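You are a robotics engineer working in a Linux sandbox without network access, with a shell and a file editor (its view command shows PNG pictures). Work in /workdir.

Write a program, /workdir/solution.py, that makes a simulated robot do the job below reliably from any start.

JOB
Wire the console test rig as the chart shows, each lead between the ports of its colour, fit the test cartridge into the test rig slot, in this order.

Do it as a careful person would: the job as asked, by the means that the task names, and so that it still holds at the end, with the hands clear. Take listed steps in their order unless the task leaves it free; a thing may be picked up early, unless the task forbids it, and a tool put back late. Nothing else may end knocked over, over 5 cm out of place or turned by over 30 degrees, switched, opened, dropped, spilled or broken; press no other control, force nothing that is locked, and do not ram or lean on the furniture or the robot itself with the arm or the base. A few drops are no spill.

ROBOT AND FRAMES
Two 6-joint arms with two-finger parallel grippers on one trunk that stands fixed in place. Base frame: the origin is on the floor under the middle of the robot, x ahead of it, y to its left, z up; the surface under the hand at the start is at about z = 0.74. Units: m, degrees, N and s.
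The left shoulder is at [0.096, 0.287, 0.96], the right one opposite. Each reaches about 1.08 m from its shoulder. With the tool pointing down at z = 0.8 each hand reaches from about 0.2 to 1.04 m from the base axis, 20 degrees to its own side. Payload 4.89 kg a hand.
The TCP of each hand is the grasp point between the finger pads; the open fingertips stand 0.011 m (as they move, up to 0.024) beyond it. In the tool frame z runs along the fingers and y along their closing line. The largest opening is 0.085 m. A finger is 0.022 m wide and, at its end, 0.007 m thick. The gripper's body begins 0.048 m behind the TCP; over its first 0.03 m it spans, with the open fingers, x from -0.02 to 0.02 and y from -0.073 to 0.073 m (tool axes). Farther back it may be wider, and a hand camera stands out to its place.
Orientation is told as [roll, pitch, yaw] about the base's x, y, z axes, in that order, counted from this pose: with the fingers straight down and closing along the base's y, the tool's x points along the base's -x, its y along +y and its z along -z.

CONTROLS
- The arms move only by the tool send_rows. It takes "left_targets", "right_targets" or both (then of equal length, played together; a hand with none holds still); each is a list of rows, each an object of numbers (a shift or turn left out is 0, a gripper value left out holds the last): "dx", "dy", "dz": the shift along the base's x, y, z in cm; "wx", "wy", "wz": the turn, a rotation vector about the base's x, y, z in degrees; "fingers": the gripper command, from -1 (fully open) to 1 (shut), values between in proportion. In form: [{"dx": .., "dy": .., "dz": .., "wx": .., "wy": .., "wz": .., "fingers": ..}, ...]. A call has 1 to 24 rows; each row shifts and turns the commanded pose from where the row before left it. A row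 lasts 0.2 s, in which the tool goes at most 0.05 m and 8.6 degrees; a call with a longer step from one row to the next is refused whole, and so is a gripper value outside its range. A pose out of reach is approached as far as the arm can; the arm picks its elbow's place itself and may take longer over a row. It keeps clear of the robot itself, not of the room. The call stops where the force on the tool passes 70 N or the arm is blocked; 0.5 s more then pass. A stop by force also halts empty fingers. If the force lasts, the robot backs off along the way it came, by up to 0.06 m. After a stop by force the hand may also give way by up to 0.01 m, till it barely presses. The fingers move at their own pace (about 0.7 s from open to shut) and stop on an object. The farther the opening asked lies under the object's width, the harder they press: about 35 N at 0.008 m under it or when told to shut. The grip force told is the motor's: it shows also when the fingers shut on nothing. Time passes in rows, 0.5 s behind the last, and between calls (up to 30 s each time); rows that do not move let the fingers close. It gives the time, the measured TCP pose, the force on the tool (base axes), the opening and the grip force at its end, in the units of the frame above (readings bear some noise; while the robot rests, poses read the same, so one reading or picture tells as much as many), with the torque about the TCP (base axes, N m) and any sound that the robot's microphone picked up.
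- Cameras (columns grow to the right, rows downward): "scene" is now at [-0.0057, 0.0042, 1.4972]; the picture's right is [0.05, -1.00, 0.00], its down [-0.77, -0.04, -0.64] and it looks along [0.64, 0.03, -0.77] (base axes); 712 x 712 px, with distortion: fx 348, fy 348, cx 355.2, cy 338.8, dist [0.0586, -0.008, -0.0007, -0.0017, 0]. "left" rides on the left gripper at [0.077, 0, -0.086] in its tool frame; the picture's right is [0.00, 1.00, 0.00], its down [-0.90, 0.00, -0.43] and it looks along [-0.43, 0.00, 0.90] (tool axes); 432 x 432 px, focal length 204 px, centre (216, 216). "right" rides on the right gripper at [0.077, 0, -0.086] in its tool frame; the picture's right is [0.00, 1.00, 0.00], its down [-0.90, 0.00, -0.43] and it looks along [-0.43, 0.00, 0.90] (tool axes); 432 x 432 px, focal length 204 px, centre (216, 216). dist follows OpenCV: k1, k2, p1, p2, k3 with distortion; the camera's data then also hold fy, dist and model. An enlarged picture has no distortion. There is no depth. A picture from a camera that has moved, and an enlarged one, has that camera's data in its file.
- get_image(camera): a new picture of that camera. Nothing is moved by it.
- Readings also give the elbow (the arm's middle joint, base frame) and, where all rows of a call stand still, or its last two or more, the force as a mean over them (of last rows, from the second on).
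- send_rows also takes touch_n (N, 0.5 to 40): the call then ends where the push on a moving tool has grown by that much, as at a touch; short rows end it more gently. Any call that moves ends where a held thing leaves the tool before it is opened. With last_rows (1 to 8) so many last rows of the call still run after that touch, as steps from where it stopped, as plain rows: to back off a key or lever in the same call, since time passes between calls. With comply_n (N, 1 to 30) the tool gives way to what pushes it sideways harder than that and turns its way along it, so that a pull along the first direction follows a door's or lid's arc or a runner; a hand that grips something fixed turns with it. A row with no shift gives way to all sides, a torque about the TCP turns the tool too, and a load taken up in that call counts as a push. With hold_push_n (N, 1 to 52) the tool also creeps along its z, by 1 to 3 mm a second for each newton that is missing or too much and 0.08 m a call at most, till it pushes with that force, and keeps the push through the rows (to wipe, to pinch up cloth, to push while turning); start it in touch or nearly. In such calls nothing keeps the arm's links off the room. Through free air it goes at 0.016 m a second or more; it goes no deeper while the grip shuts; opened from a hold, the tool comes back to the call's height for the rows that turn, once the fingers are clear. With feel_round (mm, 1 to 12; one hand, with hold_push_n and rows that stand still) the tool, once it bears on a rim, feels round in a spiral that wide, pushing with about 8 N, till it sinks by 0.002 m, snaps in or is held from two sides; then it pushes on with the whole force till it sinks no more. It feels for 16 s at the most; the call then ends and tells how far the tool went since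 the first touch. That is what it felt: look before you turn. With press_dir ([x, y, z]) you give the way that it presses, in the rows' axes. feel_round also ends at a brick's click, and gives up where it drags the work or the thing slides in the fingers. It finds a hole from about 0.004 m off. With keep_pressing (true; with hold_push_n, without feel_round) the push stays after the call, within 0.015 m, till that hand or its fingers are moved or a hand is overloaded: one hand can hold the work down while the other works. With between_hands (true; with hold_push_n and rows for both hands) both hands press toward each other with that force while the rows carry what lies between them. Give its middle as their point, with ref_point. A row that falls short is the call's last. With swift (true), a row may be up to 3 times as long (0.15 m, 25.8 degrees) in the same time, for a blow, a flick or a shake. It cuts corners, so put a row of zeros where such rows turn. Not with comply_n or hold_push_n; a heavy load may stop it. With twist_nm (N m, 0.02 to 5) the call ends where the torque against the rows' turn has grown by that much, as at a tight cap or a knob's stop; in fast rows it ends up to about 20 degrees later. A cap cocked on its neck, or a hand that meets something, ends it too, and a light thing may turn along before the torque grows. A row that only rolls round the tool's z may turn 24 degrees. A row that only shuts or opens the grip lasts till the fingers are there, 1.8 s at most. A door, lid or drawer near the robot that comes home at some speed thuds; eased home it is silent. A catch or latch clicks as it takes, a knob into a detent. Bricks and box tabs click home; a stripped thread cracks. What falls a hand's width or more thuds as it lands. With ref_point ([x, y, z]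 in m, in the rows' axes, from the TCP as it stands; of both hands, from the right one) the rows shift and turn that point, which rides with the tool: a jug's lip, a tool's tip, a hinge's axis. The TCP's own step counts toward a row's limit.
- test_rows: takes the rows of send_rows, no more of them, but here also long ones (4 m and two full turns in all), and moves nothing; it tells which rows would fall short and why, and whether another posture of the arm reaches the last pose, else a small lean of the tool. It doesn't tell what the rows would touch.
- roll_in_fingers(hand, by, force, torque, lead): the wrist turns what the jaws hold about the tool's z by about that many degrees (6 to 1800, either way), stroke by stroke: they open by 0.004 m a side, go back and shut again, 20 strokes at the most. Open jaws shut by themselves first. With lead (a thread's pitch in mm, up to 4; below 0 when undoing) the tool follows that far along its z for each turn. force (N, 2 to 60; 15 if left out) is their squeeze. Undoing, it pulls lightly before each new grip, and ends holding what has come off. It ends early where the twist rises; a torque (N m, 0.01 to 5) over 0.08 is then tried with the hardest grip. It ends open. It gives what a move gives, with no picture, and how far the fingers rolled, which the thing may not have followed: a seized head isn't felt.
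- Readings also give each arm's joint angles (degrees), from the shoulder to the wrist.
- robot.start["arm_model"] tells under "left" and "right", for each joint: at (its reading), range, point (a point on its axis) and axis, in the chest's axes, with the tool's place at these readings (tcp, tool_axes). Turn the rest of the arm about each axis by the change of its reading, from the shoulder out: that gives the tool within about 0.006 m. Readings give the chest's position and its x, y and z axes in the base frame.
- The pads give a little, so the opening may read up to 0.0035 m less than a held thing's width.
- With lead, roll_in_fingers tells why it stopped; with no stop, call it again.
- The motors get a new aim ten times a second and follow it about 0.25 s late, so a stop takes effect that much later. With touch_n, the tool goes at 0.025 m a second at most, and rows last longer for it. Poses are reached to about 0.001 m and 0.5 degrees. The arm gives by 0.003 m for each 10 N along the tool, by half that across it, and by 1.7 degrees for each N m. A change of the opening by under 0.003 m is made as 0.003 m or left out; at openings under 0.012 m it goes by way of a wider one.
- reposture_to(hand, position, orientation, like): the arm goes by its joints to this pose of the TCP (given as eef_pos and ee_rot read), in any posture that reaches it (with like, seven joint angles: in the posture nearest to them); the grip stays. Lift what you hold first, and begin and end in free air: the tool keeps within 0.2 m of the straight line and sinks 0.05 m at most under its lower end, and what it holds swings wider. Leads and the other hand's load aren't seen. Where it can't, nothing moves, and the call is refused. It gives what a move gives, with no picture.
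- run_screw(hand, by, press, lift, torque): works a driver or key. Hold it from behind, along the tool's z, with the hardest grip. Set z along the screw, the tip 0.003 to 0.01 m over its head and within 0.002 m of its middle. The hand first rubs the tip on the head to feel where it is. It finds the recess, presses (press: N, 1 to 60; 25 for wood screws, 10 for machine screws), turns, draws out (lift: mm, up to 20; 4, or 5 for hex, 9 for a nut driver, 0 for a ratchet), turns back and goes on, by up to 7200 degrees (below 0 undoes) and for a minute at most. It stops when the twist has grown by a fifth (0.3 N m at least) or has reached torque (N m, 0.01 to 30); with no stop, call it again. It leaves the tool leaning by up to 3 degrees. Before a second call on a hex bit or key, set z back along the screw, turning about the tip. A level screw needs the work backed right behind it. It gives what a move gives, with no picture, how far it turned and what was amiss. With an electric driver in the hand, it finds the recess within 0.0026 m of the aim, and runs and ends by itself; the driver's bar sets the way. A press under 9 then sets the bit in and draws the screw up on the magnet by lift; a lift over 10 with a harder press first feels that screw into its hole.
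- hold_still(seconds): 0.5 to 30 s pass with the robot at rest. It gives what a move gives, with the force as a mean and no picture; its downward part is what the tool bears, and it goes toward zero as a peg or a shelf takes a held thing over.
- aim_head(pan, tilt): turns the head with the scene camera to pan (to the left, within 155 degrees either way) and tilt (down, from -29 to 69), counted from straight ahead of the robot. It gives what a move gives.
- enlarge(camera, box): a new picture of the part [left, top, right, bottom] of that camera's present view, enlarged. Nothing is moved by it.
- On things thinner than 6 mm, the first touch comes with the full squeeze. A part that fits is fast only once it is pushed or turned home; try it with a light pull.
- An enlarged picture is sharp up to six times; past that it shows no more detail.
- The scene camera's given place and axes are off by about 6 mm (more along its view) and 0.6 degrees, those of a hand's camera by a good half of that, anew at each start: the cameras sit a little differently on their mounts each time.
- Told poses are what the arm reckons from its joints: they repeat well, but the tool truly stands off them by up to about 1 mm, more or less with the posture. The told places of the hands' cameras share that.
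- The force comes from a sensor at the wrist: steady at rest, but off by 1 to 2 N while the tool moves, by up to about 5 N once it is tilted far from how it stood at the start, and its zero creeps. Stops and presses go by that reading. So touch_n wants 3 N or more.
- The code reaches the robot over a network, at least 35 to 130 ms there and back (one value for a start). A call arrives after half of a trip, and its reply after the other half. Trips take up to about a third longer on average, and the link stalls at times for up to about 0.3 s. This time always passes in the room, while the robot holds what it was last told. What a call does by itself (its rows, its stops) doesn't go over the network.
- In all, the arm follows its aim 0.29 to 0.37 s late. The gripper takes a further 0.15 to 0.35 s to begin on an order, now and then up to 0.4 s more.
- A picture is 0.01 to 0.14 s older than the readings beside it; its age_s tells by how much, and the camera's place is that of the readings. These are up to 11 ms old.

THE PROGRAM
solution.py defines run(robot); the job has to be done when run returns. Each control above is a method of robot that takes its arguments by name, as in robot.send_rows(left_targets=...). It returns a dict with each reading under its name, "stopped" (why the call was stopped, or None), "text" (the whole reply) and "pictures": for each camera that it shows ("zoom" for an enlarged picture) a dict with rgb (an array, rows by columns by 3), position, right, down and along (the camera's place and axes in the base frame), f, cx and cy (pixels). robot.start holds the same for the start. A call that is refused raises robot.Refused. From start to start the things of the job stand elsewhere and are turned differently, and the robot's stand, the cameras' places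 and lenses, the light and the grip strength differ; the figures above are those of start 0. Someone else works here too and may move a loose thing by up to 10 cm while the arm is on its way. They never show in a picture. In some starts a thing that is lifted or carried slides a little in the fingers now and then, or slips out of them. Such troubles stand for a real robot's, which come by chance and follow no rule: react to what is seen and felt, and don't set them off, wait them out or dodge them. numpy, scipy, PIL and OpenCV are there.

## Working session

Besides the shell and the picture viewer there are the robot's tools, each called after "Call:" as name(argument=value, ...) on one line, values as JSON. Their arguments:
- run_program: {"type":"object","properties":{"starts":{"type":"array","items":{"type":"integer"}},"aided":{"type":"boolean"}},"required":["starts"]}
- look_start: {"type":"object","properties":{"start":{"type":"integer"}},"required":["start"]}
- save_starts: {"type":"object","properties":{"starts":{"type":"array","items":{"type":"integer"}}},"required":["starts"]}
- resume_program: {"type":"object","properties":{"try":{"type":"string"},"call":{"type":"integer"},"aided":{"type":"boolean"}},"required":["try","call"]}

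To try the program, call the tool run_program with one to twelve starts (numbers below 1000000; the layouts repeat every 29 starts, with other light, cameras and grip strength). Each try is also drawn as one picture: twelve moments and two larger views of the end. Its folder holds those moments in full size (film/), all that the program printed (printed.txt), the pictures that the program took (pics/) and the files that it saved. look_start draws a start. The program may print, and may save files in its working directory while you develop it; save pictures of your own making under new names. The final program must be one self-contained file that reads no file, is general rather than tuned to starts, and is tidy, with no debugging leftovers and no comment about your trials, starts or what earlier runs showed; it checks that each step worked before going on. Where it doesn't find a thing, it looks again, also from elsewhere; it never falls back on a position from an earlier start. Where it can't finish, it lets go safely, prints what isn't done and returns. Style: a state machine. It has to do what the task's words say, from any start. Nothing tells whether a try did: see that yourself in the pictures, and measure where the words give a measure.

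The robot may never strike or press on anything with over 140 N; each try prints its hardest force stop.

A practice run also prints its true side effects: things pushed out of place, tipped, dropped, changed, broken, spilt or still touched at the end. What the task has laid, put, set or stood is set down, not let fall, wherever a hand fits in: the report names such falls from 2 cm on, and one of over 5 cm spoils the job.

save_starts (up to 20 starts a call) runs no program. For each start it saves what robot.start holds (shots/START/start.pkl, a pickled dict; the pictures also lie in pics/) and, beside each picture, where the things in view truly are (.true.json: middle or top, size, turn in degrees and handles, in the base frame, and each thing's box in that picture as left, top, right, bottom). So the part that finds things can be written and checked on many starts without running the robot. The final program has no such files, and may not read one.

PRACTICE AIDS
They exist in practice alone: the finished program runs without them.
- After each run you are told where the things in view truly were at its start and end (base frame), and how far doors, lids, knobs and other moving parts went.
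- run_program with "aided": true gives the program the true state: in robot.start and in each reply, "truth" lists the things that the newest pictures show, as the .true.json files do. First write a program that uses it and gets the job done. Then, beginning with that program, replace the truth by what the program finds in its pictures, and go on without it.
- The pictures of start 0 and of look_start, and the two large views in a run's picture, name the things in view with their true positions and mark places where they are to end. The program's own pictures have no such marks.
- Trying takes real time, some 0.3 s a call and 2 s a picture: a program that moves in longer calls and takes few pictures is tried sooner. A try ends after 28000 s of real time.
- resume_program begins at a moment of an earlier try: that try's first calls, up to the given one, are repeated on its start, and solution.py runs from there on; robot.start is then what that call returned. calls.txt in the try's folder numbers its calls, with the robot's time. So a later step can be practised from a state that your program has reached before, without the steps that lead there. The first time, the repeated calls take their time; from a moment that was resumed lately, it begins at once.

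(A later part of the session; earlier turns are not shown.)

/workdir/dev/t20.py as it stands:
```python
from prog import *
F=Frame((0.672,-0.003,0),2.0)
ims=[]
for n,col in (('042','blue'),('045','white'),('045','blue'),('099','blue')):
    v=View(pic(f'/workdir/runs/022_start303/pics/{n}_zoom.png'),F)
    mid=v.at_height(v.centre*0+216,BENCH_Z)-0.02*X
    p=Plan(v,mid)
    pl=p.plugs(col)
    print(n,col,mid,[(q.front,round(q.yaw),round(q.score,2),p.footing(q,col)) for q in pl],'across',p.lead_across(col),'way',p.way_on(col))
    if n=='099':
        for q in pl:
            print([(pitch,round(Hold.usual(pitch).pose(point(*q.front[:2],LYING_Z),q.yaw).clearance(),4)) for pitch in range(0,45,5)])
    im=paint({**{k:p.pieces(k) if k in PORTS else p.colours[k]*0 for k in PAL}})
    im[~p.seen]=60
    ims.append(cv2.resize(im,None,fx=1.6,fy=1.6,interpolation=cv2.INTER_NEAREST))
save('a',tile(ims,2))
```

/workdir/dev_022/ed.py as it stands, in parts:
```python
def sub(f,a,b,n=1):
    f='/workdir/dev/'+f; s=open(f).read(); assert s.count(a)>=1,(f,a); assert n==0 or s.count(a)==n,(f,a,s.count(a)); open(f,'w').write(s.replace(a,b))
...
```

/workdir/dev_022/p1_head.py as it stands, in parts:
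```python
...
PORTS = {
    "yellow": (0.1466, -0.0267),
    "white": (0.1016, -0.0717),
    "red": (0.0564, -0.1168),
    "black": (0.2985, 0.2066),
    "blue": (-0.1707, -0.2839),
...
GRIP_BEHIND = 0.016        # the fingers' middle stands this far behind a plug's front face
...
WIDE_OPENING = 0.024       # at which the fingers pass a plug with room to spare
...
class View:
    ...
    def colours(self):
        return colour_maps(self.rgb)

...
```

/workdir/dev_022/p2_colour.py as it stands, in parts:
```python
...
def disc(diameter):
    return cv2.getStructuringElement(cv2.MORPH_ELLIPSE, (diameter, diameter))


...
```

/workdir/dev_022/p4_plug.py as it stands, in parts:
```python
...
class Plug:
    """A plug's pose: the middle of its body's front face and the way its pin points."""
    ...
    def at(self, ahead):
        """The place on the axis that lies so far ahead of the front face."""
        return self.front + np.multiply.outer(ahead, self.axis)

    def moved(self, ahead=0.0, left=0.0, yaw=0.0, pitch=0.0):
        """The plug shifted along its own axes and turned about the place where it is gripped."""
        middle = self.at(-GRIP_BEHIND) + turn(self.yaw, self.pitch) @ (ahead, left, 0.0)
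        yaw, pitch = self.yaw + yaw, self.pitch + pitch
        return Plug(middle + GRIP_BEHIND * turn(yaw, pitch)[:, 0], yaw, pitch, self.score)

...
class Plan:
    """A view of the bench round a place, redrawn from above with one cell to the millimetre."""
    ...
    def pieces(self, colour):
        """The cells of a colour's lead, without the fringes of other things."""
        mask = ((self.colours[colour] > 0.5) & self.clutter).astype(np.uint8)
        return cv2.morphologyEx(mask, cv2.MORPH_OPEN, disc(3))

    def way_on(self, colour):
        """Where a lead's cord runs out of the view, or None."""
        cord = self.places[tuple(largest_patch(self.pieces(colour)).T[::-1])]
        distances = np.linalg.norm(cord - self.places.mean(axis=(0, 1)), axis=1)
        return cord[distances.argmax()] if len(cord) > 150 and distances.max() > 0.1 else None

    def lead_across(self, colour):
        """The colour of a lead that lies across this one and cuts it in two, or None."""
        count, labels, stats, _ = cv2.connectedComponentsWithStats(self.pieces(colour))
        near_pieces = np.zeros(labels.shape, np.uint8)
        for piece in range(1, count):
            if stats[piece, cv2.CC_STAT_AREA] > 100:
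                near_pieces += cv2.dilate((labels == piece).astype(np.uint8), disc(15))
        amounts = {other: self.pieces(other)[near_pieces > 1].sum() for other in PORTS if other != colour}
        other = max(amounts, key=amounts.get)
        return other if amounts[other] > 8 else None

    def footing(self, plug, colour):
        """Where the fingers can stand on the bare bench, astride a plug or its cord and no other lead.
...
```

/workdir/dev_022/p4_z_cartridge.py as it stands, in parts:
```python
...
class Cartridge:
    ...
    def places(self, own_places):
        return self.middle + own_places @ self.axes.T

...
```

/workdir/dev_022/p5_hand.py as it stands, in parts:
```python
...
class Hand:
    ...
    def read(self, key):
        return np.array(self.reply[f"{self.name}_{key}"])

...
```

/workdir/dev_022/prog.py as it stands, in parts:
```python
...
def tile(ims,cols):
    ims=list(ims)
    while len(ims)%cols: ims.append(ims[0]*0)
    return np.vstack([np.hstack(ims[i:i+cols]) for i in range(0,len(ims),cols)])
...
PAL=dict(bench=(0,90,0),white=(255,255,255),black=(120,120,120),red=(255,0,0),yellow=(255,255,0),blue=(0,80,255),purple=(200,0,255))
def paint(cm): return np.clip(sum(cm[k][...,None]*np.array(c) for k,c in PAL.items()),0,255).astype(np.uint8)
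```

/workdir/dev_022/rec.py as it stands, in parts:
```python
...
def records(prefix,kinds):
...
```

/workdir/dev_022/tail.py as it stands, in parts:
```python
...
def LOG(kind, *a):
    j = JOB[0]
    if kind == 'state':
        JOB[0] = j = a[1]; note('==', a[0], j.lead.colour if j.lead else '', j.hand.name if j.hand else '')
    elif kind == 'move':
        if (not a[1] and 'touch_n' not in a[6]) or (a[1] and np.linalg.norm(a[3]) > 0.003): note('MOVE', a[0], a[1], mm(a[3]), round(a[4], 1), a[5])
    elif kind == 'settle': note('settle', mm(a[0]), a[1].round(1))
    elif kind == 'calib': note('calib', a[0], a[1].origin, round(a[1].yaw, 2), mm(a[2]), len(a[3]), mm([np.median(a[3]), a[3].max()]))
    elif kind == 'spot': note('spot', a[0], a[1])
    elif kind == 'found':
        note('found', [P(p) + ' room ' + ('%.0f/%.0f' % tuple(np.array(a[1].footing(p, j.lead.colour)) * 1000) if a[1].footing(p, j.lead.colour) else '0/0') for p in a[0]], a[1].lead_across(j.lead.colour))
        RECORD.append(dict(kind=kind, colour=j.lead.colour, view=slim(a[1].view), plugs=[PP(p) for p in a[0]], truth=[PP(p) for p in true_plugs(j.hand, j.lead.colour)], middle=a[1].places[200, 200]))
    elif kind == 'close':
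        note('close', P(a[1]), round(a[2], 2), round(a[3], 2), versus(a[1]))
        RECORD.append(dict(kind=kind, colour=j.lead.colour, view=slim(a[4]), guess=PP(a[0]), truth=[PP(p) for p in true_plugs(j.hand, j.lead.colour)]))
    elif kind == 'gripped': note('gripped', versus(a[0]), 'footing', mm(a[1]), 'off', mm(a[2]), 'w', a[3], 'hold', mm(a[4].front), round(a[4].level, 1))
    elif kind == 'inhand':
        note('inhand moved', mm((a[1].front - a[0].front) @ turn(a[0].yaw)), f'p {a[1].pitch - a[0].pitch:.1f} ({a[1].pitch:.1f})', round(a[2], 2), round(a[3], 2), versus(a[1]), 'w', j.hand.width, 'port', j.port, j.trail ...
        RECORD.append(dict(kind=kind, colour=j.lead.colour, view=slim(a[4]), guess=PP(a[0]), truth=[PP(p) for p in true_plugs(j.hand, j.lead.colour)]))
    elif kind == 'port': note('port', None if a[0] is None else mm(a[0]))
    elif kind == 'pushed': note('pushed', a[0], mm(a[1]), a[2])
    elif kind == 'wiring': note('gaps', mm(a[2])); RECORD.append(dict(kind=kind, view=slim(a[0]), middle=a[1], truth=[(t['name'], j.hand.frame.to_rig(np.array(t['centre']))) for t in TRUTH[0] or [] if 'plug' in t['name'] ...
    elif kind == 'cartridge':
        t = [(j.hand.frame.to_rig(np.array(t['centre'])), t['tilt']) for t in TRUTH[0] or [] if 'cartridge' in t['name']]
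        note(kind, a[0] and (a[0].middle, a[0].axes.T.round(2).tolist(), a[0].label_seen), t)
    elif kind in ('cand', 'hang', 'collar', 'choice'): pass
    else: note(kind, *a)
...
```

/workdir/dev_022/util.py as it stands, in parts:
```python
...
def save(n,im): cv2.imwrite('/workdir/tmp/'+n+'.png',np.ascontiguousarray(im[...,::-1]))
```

View /workdir/tmp/a.png

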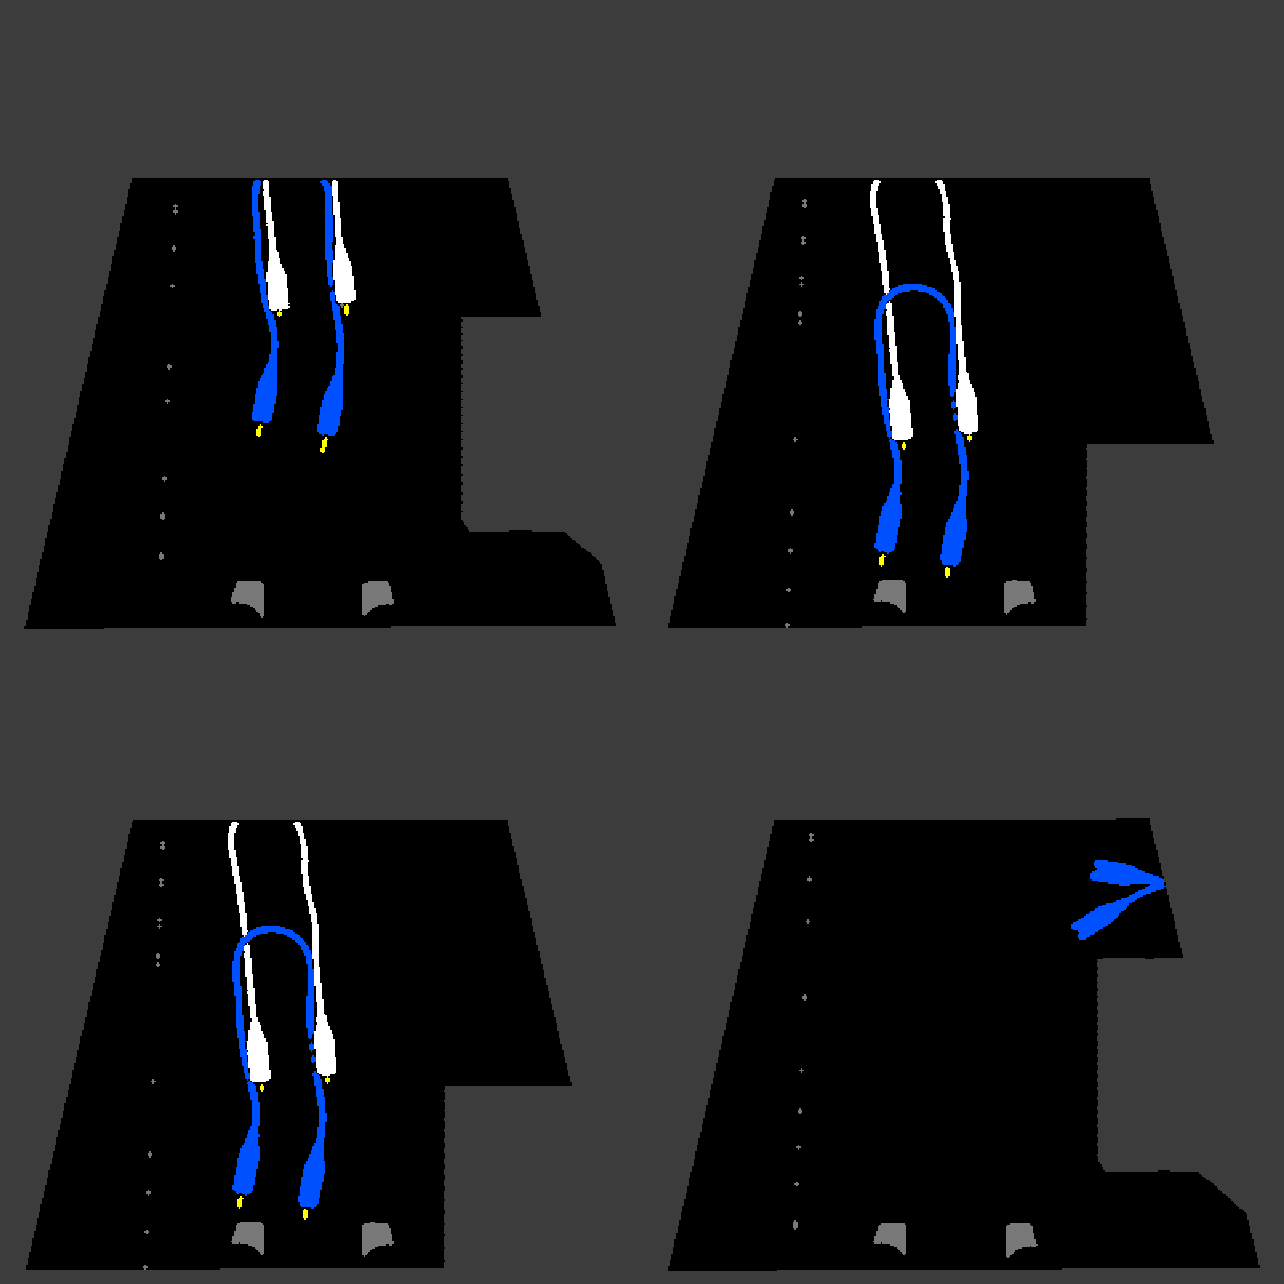

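```bash
cd /workdir/dev && cat > t21.py <<'E'
from rec import *
ims=[];seen=set()
for run in ('017','018','019','020'):
    for r in records(run,['found']):
        if not r['plugs']: continue
        f=r['plugs'][0][0]
        if abs(f[1])<0.40 and f[0]<0: continue
        p=Plan(r['view'],r['middle']); col=r['colour']
        plugs=[Plug(*q) for q in r['plugs']]
        foot=[p.footing(q,col) for q in plugs]; ac=p.lead_across(col)
        others=[o for o in PORTS if o!=col and (cv2.dilate(p.pieces(col),disc(9))&p.pieces(o)).sum()>10]
        if not (ac or others or not any(foot)): continue
        st=int(r['run'].split('start')[1])
        txt=f"{r['run'][:3]} s{st} L{st%29} {col} x:{ac} "+' '.join('-' if q is None else '%.0f/%.0f'%(q[0]*1000,q[1]*1000) for q in foot)
        print(txt,others)
        if (st%29,col) in seen: continue
        seen.add((st%29,col))
        im=cv2.resize(r['view'].rgb,(400,400)); cv2.putText(im,txt,(3,390),0,.5,(255,255,0),1); ims.append(im)
print(len(ims))
save('a',tile(ims[:20],5)); 
if len(ims)>20: save('b',tile(ims[20:40],5))
E
python3 t21.py
```

```text
017 s0 L0 blue x:None 0/24 0/24 ['yellow', 'black']
017 s0 L0 red x:None 0/20 0/24 ['yellow']
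017 s0 L0 white x:None 0/24 0/24 ['yellow']
017 s0 L0 yellow x:None 0/24 - ['black']
017 s0 L0 black x:None 0/24 0/24 ['yellow']
017 s0 L0 black x:None 0/24 ['yellow']
017 s1 L1 red x:None 0/24 0/24 ['yellow']
017 s1 L1 white x:None 0/24 0/24 ['yellow', 'black']
017 s1 L1 black x:None 0/24 0/24 ['yellow']
017 s1 L1 black x:None 0/24 ['yellow']
017 s13 L13 blue x:None 0/24 0/24 ['yellow', 'white', 'black']
017 s13 L13 red x:None 0/24 0/24 ['yellow', 'black']
017 s13 L13 black x:None 0/24 0/24 ['yellow']
017 s13 L13 black x:None 0/24 ['yellow']
017 s21 L21 blue x:None 0/24 0/24 ['white']
017 s21 L21 red x:None 0/24 0/24 ['black']
017 s21 L21 yellow x:black 0/24 0/24 ['white', 'black']
017 s21 L21 black x:None 0/24 0/24 ['yellow']
017 s21 L21 black x:None 0/24 ['yellow']
017 s24 L24 blue x:white - 16/20 ['white']
017 s24 L24 white x:None 0/24 0/24 ['yellow', 'blue']
017 s24 L24 blue x:None 0/24 0/24 ['yellow']
017 s24 L24 red x:None 0/24 0/24 ['yellow']
017 s24 L24 black x:None 0/24 0/24 ['yellow']
017 s24 L24 black x:None 0/24 ['yellow']
017 s27 L27 blue x:None 0/24 0/24 ['yellow', 'white']
017 s27 L27 black x:None 0/24 0/24 16/24 ['yellow']
017 s28 L28 blue x:None 0/24 0/24 ['yellow']
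017 s28 L28 red x:None 0/24 0/24 ['yellow', 'black']
017 s28 L28 black x:None 24/17 24/13 ['yellow']
017 s28 L28 black x:None 0/24 ['yellow']
017 s4 L4 blue x:None 0/24 0/24 ['yellow', 'white', 'black']
017 s4 L4 red x:None - 0/24 ['yellow', 'black']
017 s4 L4 yellow x:None 0/24 0/24 ['black']
017 s4 L4 black x:None 16/20 24/24 ['yellow']
017 s4 L4 black x:None 0/24 ['yellow']
017 s5 L5 blue x:None 0/24 0/24 ['yellow']
017 s5 L5 red x:None 0/24 0/24 ['yellow']
017 s5 L5 white x:None 0/24 ['black']
017 s5 L5 black x:None 0/24 0/24 ['yellow']
017 s5 L5 black x:None 0/24 ['yellow']
017 s6 L6 blue x:None 24/24 0/24 ['yellow', 'white']
017 s6 L6 red x:None 0/24 0/24 ['yellow']
017 s6 L6 white x:None 0/24 0/24 ['yellow']
017 s6 L6 black x:None 0/24 0/24 ['yellow']
017 s6 L6 black x:None 0/24 ['yellow']
017 s8 L8 blue x:None 0/17 16/17 ['yellow', 'white']
017 s8 L8 red x:None 0/24 0/24 ['yellow']
017 s8 L8 white x:None 0/24 0/24 ['black']
017 s8 L8 black x:None 0/24 0/24 ['yellow']
017 s8 L8 black x:None 0/24 ['yellow']
017 s9 L9 blue x:None 0/24 0/24 ['yellow']
017 s9 L9 red x:black 24/20 - ['yellow', 'black']
017 s9 L9 black x:None 0/24 0/24 16/24 ['yellow', 'red']
017 s9 L9 black x:None 40/24 ['yellow', 'red']
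017 s9 L9 red x:None 0/24 0/24 ['yellow']
017 s9 L9 white x:None 0/24 0/24 ['yellow', 'black']
018 s10 L10 blue x:None 0/24 0/24 ['black']
018 s10 L10 red x:None 0/24 0/24 ['yellow', 'black']
018 s10 L10 white x:None 0/24 0/24 16/24 ['black']
018 s10 L10 black x:None 0/24 0/24 ['yellow']
018 s10 L10 black x:None 0/24 ['yellow']
018 s11 L11 blue x:None 0/24 0/17 ['yellow']
018 s11 L11 red x:None 0/24 0/24 ['yellow', 'black']
018 s11 L11 white x:None 0/24 0/24 ['yellow']
018 s11 L11 black x:None 0/24 0/24 ['yellow']
018 s11 L11 black x:None 0/24 ['yellow']
018 s12 L12 blue x:None 0/24 0/24 ['yellow', 'black']
018 s12 L12 red x:None 0/24 0/24 ['yellow']
018 s12 L12 white x:None 0/24 0/24 ['black']
018 s12 L12 black x:None 0/24 0/24 ['yellow']
018 s12 L12 black x:None 0/24 ['yellow']
018 s14 L14 blue x:None 0/24 0/24 ['yellow', 'white']
018 s14 L14 white x:None 0/24 0/24 ['yellow', 'black']
018 s14 L14 black x:None 0/24 0/24 ['yellow']
018 s14 L14 black x:None 0/24 ['yellow']
018 s14 L14 black x:None 0/24 ['yellow']
018 s14 L14 black x:None 0/24 ['yellow']
018 s15 L15 blue x:None 0/20 0/24 ['yellow', 'black']
018 s15 L15 red x:None 0/24 0/24 ['yellow', 'black']
018 s15 L15 white x:None 0/24 0/24 ['yellow', 'black']
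018 s15 L15 black x:None 0/24 0/24 ['yellow']
018 s15 L15 black x:None 0/24 ['yellow']
018 s16 L16 blue x:None 56/24 0/24 ['yellow', 'white', 'black']
018 s16 L16 red x:None 0/24 0/24 ['yellow']
018 s16 L16 white x:None 0/24 0/24 ['yellow']
018 s16 L16 black x:None 0/24 0/24 ['yellow']
018 s16 L16 black x:None 0/24 ['yellow']
018 s17 L17 white x:None 0/24 0/24 ['yellow']
018 s17 L17 black x:None 0/24 0/24 ['yellow']
018 s18 L18 blue x:None 0/24 0/24 ['yellow', 'white']
018 s18 L18 red x:None 0/24 0/24 ['yellow']
018 s18 L18 white x:None 0/24 0/24 ['yellow']
018 s18 L18 black x:None 0/24 0/24 ['yellow']
018 s18 L18 black x:None 0/24 ['yellow']
018 s19 L19 blue x:None 0/24 - ['yellow', 'black']
018 s19 L19 white x:None 0/24 0/24 ['yellow']
018 s2 L2 blue x:None 0/24 0/24 ['yellow']
018 s2 L2 red x:None 0/24 0/24 ['yellow']
018 s2 L2 white x:None 0/24 0/24 ['yellow']
018 s2 L2 black x:None 0/24 0/24 ['yellow']
018 s2 L2 black x:None 0/24 ['yellow']
018 s3 L3 blue x:None 0/24 0/24 ['yellow']
018 s3 L3 red x:None 0/24 0/24 ['yellow']
018 s3 L3 white x:None 0/24 0/24 ['yellow']
018 s3 L3 black x:None 0/24 0/24 ['yellow']
018 s3 L3 black x:None 0/24 ['yellow']
018 s7 L7 blue x:white 0/24 0/24 ['yellow', 'white', 'black']
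018 s7 L7 white x:None 40/13 0/20 ['blue']
018 s7 L7 red x:None 0/24 0/24 ['yellow']
018 s7 L7 black x:None 0/24 0/24 ['yellow']
018 s7 L7 black x:None 0/24 ['yellow']
019 s12 L12 blue x:None 0/24 0/24 ['yellow', 'black']
019 s12 L12 red x:None 0/24 0/24 ['yellow']
019 s12 L12 white x:None 0/24 0/24 ['black']
019 s12 L12 black x:None 0/24 0/24 ['yellow']
019 s12 L12 black x:None 0/24 ['yellow']
019 s14 L14 blue x:white 0/24 ['white']
019 s14 L14 white x:None 56/13 0/17 ['yellow', 'black', 'blue']
019 s14 L14 blue x:None 0/24 0/24 ['yellow']
019 s14 L14 black x:None 0/24 0/24 ['yellow']
019 s14 L14 black x:None 0/24 ['yellow']
019 s17 L17 blue x:None 0/24 0/24 ['black']
019 s17 L17 red x:None 0/24 0/24 ['yellow']
019 s17 L17 white x:None 0/24 0/24 ['yellow']
019 s17 L17 black x:None 0/24 0/24 ['yellow']
019 s18 L18 blue x:None 0/24 0/24 ['yellow', 'white']
019 s18 L18 red x:None 0/24 0/24 ['yellow']
019 s18 L18 white x:None 0/24 0/24 ['yellow', 'black']
019 s18 L18 black x:None 0/24 0/24 ['yellow']
019 s18 L18 black x:None 0/24 ['yellow']
019 s19 L19 blue x:None - 0/24 ['yellow', 'black']
019 s19 L19 white x:None 0/24 0/24 ['yellow']
019 s19 L19 black x:None 0/24 0/24 ['yellow']
019 s19 L19 black x:None 0/24 ['yellow']
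019 s20 L20 blue x:None 8/24 0/24 ['yellow']
019 s20 L20 red x:None 0/24 0/24 ['yellow']
019 s20 L20 white x:None 0/24 0/24 ['yellow', 'black']
019 s20 L20 black x:None 0/24 0/24 ['yellow']
019 s20 L20 black x:None 0/24 ['yellow']
019 s22 L22 blue x:None 0/24 0/24 ['black']
019 s22 L22 red x:None 0/24 0/24 ['yellow']
019 s22 L22 white x:None 0/24 0/24 ['yellow']
019 s22 L22 black x:None 0/24 0/24 ['yellow']
019 s22 L22 black x:None 0/24 ['yellow']
019 s23 L23 blue x:None 0/24 0/24 ['yellow', 'black']
019 s23 L23 red x:None 0/24 0/24 ['yellow', 'black']
019 s23 L23 white x:None 0/24 0/24 ['yellow']
019 s23 L23 black x:None 0/24 0/24 ['yellow']
019 s23 L23 black x:None 0/24 ['yellow']
019 s25 L25 blue x:None 0/24 0/24 ['yellow', 'white']
019 s25 L25 red x:None 0/24 0/24 ['yellow']
019 s25 L25 black x:None 0/24 0/24 ['yellow']
019 s25 L25 black x:None 0/24 ['yellow']
019 s26 L26 black x:None 0/24 0/24 ['yellow']
019 s26 L26 black x:None 0/24 ['yellow']
019 s26 L26 black x:None 0/24 ['yellow']
019 s29 L0 blue x:None 0/24 0/24 ['yellow', 'black']
019 s29 L0 red x:None 0/24 0/20 ['yellow']
019 s29 L0 white x:None 0/24 0/24 ['yellow']
019 s29 L0 yellow x:None 0/24 - ['black']
019 s29 L0 black x:None 0/24 0/24 ['yellow']
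019 s29 L0 black x:None 0/24 ['yellow']
019 s38 L9 blue x:None 0/24 0/24 ['yellow']
019 s38 L9 red x:black 24/20 - ['yellow', 'black']
019 s38 L9 black x:None 0/24 0/24 ['yellow', 'red']
019 s38 L9 black x:None 40/24 ['yellow', 'red']
019 s38 L9 black x:None 24/24 ['yellow']
019 s38 L9 red x:None 0/24 0/24 ['yellow']
019 s38 L9 white x:None 0/24 0/24 ['yellow']
020 s101 L14 blue x:white 0/24 0/24 ['white', 'black']
020 s101 L14 white x:None 8/24 56/13 ['yellow', 'black', 'blue']
020 s101 L14 red x:None 0/24 0/24 ['yellow']
020 s101 L14 black x:None 0/24 0/24 ['yellow']
020 s101 L14 black x:None 0/24 ['yellow']
020 s111 L24 blue x:white - 16/20 ['white']
020 s111 L24 white x:None 0/24 0/24 ['yellow', 'black', 'blue']
020 s111 L24 blue x:None 0/24 0/24 ['yellow']
020 s111 L24 red x:None 0/24 0/24 ['yellow']
020 s111 L24 black x:None 0/24 0/24 ['yellow']
020 s111 L24 black x:None 0/24 ['yellow']
020 s115 L28 red x:None 0/24 0/24 ['yellow', 'black']
020 s115 L28 white x:None 0/24 0/24 ['yellow']
020 s115 L28 black x:None 0/24 0/24 ['yellow']
020 s115 L28 black x:None 0/24 ['yellow']
020 s52 L23 blue x:None 40/24 0/24 ['black']
020 s52 L23 red x:None 0/24 0/24 ['yellow', 'black']
020 s52 L23 white x:None 0/24 0/24 ['yellow']
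020 s52 L23 black x:None 0/24 0/24 ['yellow']
020 s52 L23 black x:None 0/24 ['yellow']
020 s58 L0 blue x:None 0/24 0/24 ['yellow', 'black']
020 s58 L0 red x:None 0/20 0/24 ['yellow']
020 s58 L0 white x:None 0/24 0/24 ['yellow']
020 s58 L0 yellow x:None 0/24 - ['black']
020 s58 L0 black x:None 0/24 0/24 ['yellow']
020 s58 L0 black x:None 0/24 ['yellow']
020 s58 L0 black x:None 0/24 ['yellow']
020 s63 L5 blue x:None 0/24 0/24 ['yellow']
020 s63 L5 red x:None 0/24 0/24 ['yellow']
020 s63 L5 white x:None 0/24 0/24 ['yellow', 'black']
020 s63 L5 black x:None 0/24 0/24 ['yellow']
020 s63 L5 black x:None 0/24 ['yellow']
020 s67 L9 red x:black 24/20 - ['yellow', 'black']
020 s67 L9 black x:red 0/24 0/24 ['yellow', 'red']
020 s67 L9 red x:black 24/20 - ['yellow', 'black']
020 s72 L14 blue x:white 0/24 0/24 ['yellow', 'white', 'black']
020 s72 L14 white x:None 56/13 8/24 ['black', 'blue']
020 s72 L14 black x:None 0/24 0/24 ['yellow']
020 s72 L14 black x:None 0/24 ['yellow']
020 s72 L14 black x:None 0/24 ['yellow']
020 s80 L22 blue x:None 0/24 0/24 ['black']
020 s80 L22 red x:None 0/24 0/24 ['yellow']
020 s80 L22 white x:None 0/24 0/24 ['yellow']
020 s80 L22 black x:None 0/24 0/24 ['yellow']
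020 s80 L22 black x:None 0/24 ['yellow']
020 s86 L28 blue x:None 0/24 0/24 ['yellow']
020 s86 L28 red x:None 0/24 0/24 ['yellow', 'black']
020 s86 L28 white x:None 0/24 0/24 ['yellow']
020 s86 L28 black x:None 0/24 0/24 16/24 ['yellow']
020 s86 L28 black x:None 0/24 ['yellow']
020 s92 L5 blue x:None 0/24 0/24 ['yellow']
020 s92 L5 red x:None 0/24 0/24 ['yellow']
020 s92 L5 white x:None 0/24 0/24 ['yellow', 'black']
020 s92 L5 black x:None 0/24 0/24 ['yellow']
020 s92 L5 black x:None 0/24 ['yellow']
020 s97 L10 blue x:None 0/24 0/24 ['yellow']
020 s97 L10 red x:None 0/24 0/24 ['yellow', 'black']
020 s97 L10 yellow x:None 0/24 0/24 ['black']
020 s97 L10 black x:None 0/24 0/24 ['yellow']
020 s97 L10 black x:None 0/24 ['yellow']
109
```

View /workdir/tmp/a.png

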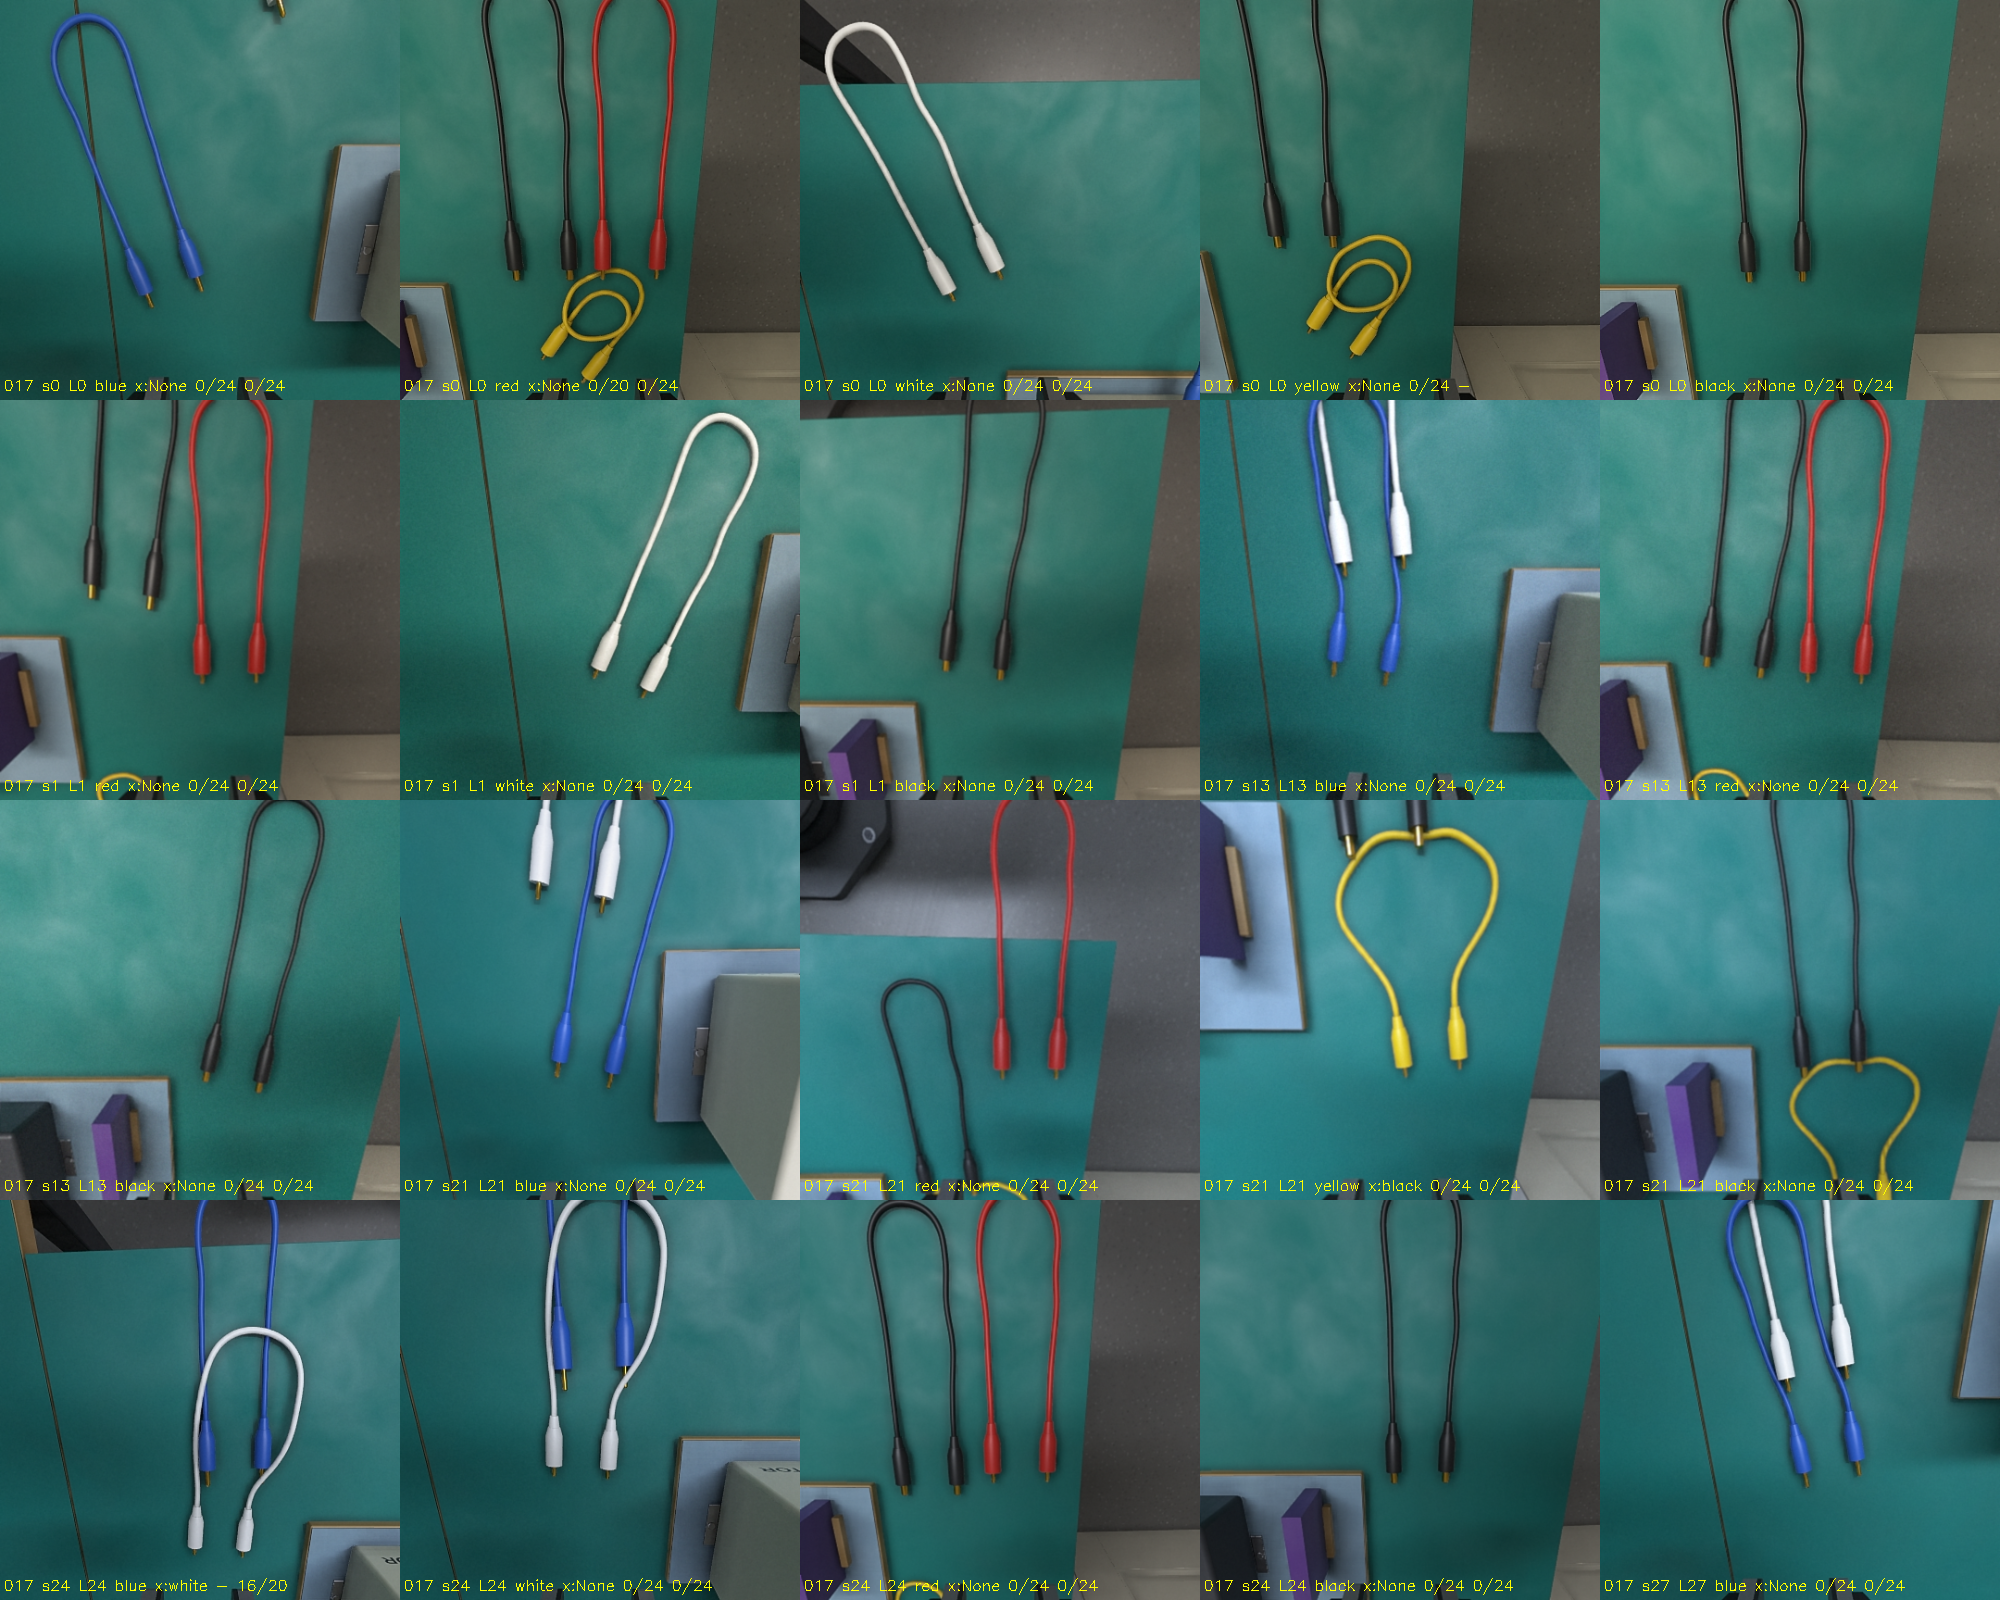

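```bash
cd /workdir/dev && cat > t22.py <<'E'
from rec import *
want={('017',4):('blue','red','black'),('017',8):('blue',),('017',6):('blue',),('018',7):('blue','white'),('020',67):('red','black'),('020',101):('blue','white'),('018',16):('blue',),('018',18):('blue',),('019',25):('blue',)}
ims=[]
for (run,st),cols in want.items():
    done=set()
    for r in records(run,['found']) if 0 else []: pass
cache={run:records(run,['found']) for run in ('017','018','019','020')}
for (run,st),cols in want.items():
    done=set()
    for r in cache[run]:
        col=r['colour']
        if r['run']!=f'{run}_start{st}' or col not in cols or col in done or not r['plugs']: continue
        done.add(col)
        p=Plan(r['view'],r['middle']); plugs=[Plug(*q) for q in r['plugs']]
        foot=[p.footing(q,col) for q in plugs]; ac=p.lead_across(col)
        txt=f"L{st%29} {col} x:{ac} "+' '.join('-' if q is None else '%.0f/%.0f'%(q[0]*1000,q[1]*1000) for q in foot)
        im=cv2.resize(r['view'].rgb,(380,380)); cv2.putText(im,txt,(3,370),0,.5,(255,255,0),1); ims.append(im)
save('a',tile(ims,5))
E
python3 t22.py
```

```text
(no output)
```

View /workdir/tmp/a.png

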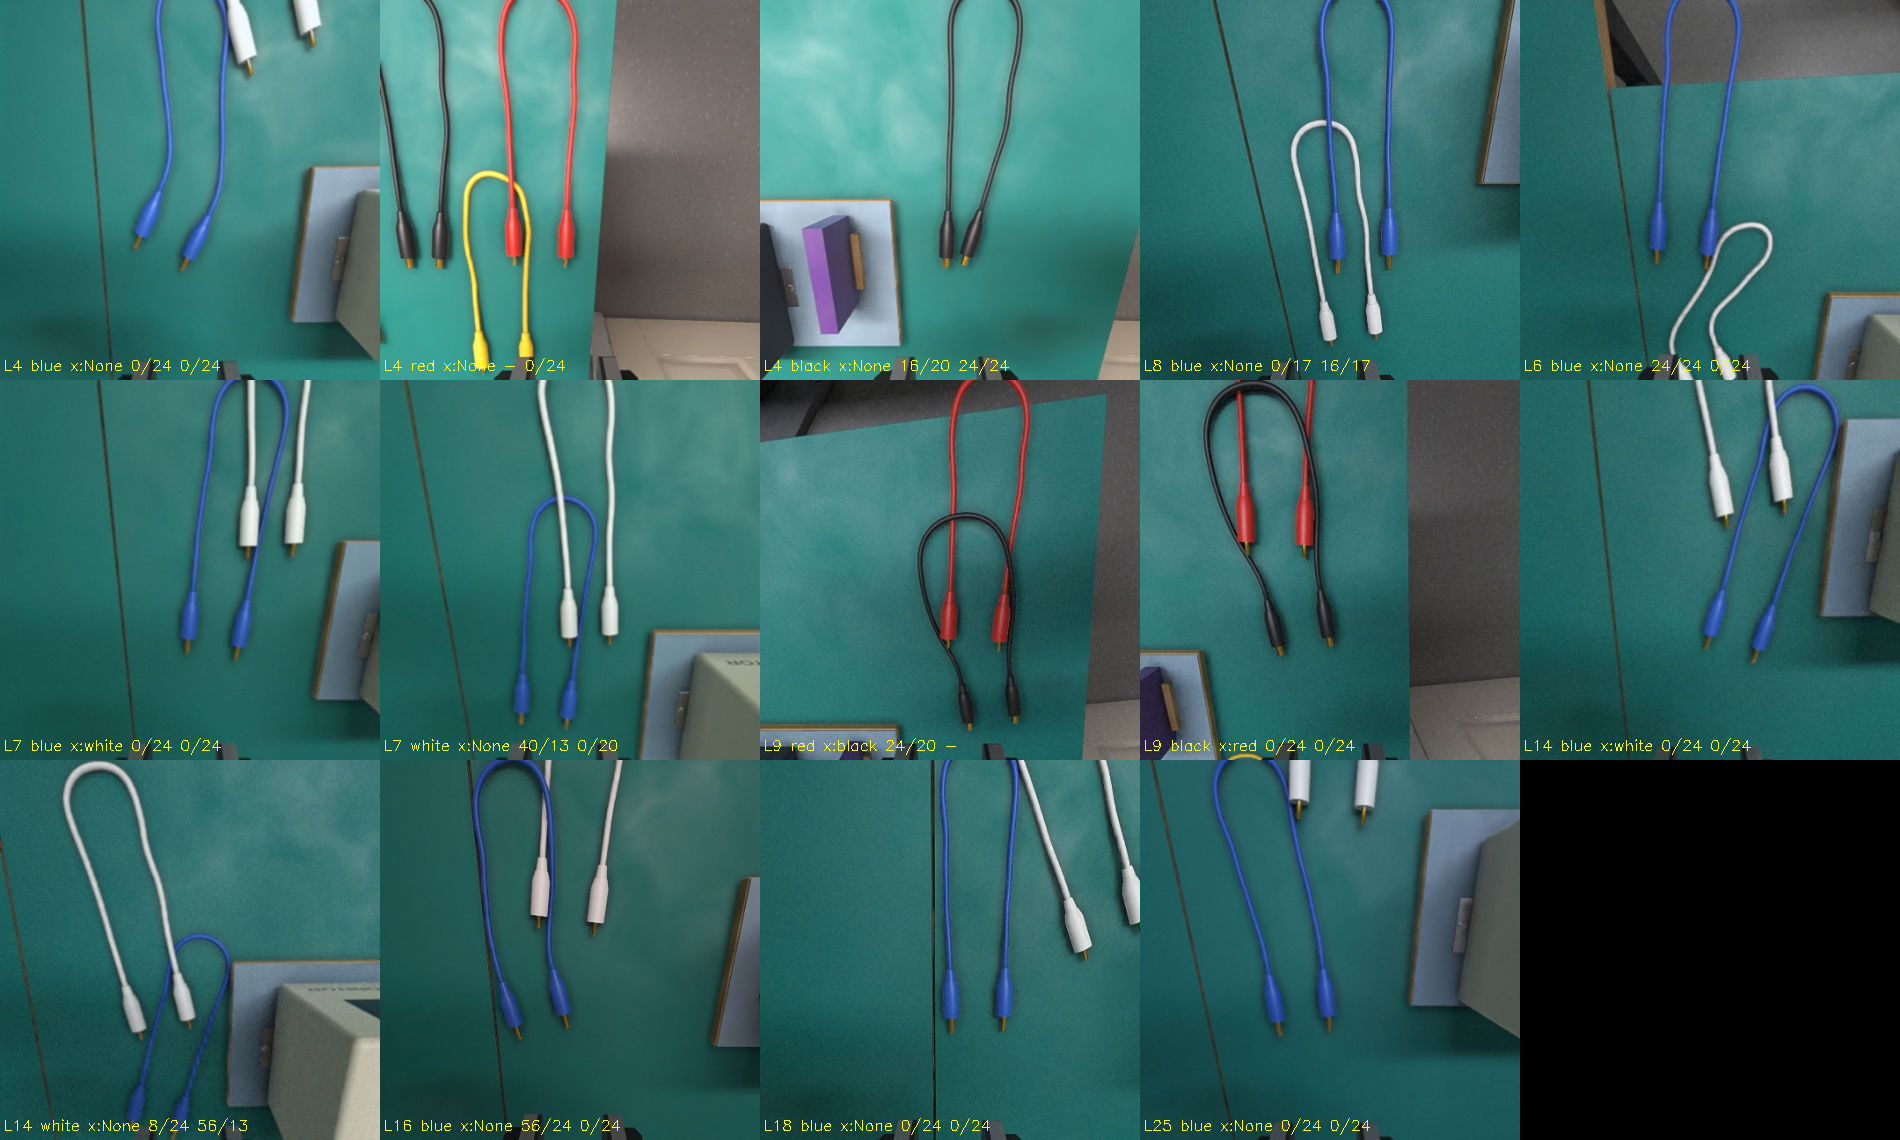

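```bash
cd /workdir/dev && cat ed.py && python3 - <<'E'
from ed import *
import re
def rep(f,a,b):
    s=open(f).read(); assert s.count(a)==1,(f,a,s.count(a)); open(f,'w').write(s.replace(a,b))
rep('p4_plug.py','''    def way_on(self, colour):''','''    def cord(self, colour):
        """The cells of a colour's lead, without its plugs."""
        pieces = self.pieces(colour)
        return pieces > cv2.dilate(cv2.erode(pieces, disc(9)), disc(17))

    def stretches(self, colour):
        """Straight bits of a lead's cord with room for the fingers, each given as a plug that is gripped there."""
        cord = self.places[self.cord(colour)]
        for place in cord[::40]:
            near = cord[np.linalg.norm(cord - place, axis=1) < 0.014]
            middle = near.mean(axis=0)
            _, spread, ways = np.linalg.svd((near - middle) / np.sqrt(len(near)), full_matrices=False)
            if len(near) > 80 and spread[0] > 0.007 and spread[1] < 0.002:
                for x, y, _ in (ways[0], -ways[0]):
                    stretch = Plug(middle, np.degrees(np.arctan2(y, x))).moved(ahead=GRIP_BEHIND)
                    if self.footing(stretch, colour) == (0.0, WIDE_OPENING):
                        yield stretch

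    def way_on(self, colour):''')
rep('p4_plug.py','''        """The colour of a lead that lies across this one and cuts it in two, or None."""''','''        """The colour of a lead whose cord lies across this one and cuts it in two, or None."""''')
rep('p4_plug.py','''amounts = {other: self.pieces(other)[near_pieces > 1].sum()''','''amounts = {other: self.cord(other)[near_pieces > 1].sum()''')
E
cat > t23.py <<'E'
from rec import *
cache=[r for run in ('017','018','019','020') for r in records(run,['found'])]
import collections
n=collections.Counter()
for r in cache:
    if not r['plugs']: continue
    f=r['plugs'][0][0]
    if abs(f[1])<0.40 and f[0]<0: continue
    p=Plan(r['view'],r['middle']); col=r['colour']
    ac=p.lead_across(col); st=int(r['run'].split('start')[1])
    t=time.time(); s=list(p.stretches(col)); t=time.time()-t
    n[min(len(s),10)]+=1
    if ac or len(s)<4: print(r['run'],st%29,col,ac,len(s),round(t,2))
print(n)
E
python3 t23.py; python3 t20.py | cut -c1-20,200-
```

```text
def sub(f,a,b,n=1):
    f='/workdir/dev/'+f; s=open(f).read(); assert s.count(a)>=1,(f,a); assert n==0 or s.count(a)==n,(f,a,s.count(a)); open(f,'w').write(s.replace(a,b))
def between(f,a,b,new):
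    f='/workdir/dev/'+f; s=open(f).read(); i=s.index(a); j=s.index(b,i) if b else len(s); open(f,'w').write(s[:i]+new+s[j:])
017_start0 0 yellow None 0 0.03
017_start21 21 yellow white 40 0.08
017_start24 24 blue white 12 0.03
017_start27 27 blue None 0 0.1
017_start27 27 black None 2 0.0
017_start9 9 red black 12 0.03
018_start12 12 black None 2 0.0
018_start17 17 blue None 0 0.0
019_start14 14 blue white 14 0.06
019_start29 0 yellow None 0 0.03
019_start38 9 red black 16 0.03
020_start101 14 blue white 18 0.08
020_start111 24 blue white 8 0.03
020_start58 0 yellow None 0 0.03
020_start67 9 red black 18 0.04
020_start67 9 red black 14 0.03
020_start72 14 blue white 22 0.06
Counter({10: 279, 8: 15, 0: 5, 6: 5, 2: 2, 4: 1})
042 blue [-0.0132 -0, 0.024))] across None way None
045 white [-0.0936 -
045 blue [-0.0936 -0, 0.024))] across None way None
099 blue [-0.0124 -02), 0.024))] across None way [-0.0644 -0.3927  0.746 ]
[(0, np.float64(0.0)0.0))]
[(0, np.float64(0.01.float64(0.0))]
```

```bash
cd /workdir/dev && python3 - <<'E'
from ed import *
sub('p4_plug.py','axis=1) < 0.014]','axis=1) < 0.011]')
sub('p4_plug.py','len(near) > 80 and spread[0] > 0.007 and spread[1] < 0.002','len(near) > 50 and spread[0] > 0.0055 and spread[1] < 0.002')
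sub('p4_plug.py','cord[::40]','cord[::25]')
E
cat > t24.py <<'E'
from rec import *
want={('017_start0','yellow'),('017_start27','blue'),('017_start27','black'),('018_start17','blue'),('018_start12','black'),('018_start7','blue'),('017_start24','blue'),('017_start21','yellow')}
ims=[]
for r in [r for run in ('017','018') for r in records(run,['found'])]:
    k=(r['run'],r['colour'])
    if k not in want or not r['plugs']: continue
    want.remove(k)
    p=Plan(r['view'],r['middle']); col=r['colour']
    im=paint({k:p.cord(k)*0.6+p.pieces(k)*0.4 if k in PORTS else p.colours[k]*0 for k in PAL}); im[~p.seen]=60
    s=list(p.stretches(col))
    for q in s:
        c=((q.at(-GRIP_BEHIND)-p.places[0,0])*1000).astype(int); cv2.circle(im,(int(c[1]),int(c[0])),2,(0,255,0),-1)
    cv2.putText(im,f'{k} {len(s)}',(3,20),0,.5,(255,255,0),1); ims.append(im)
save('a',tile(ims,4))
E
python3 t24.py
```

```text
(no output)
```

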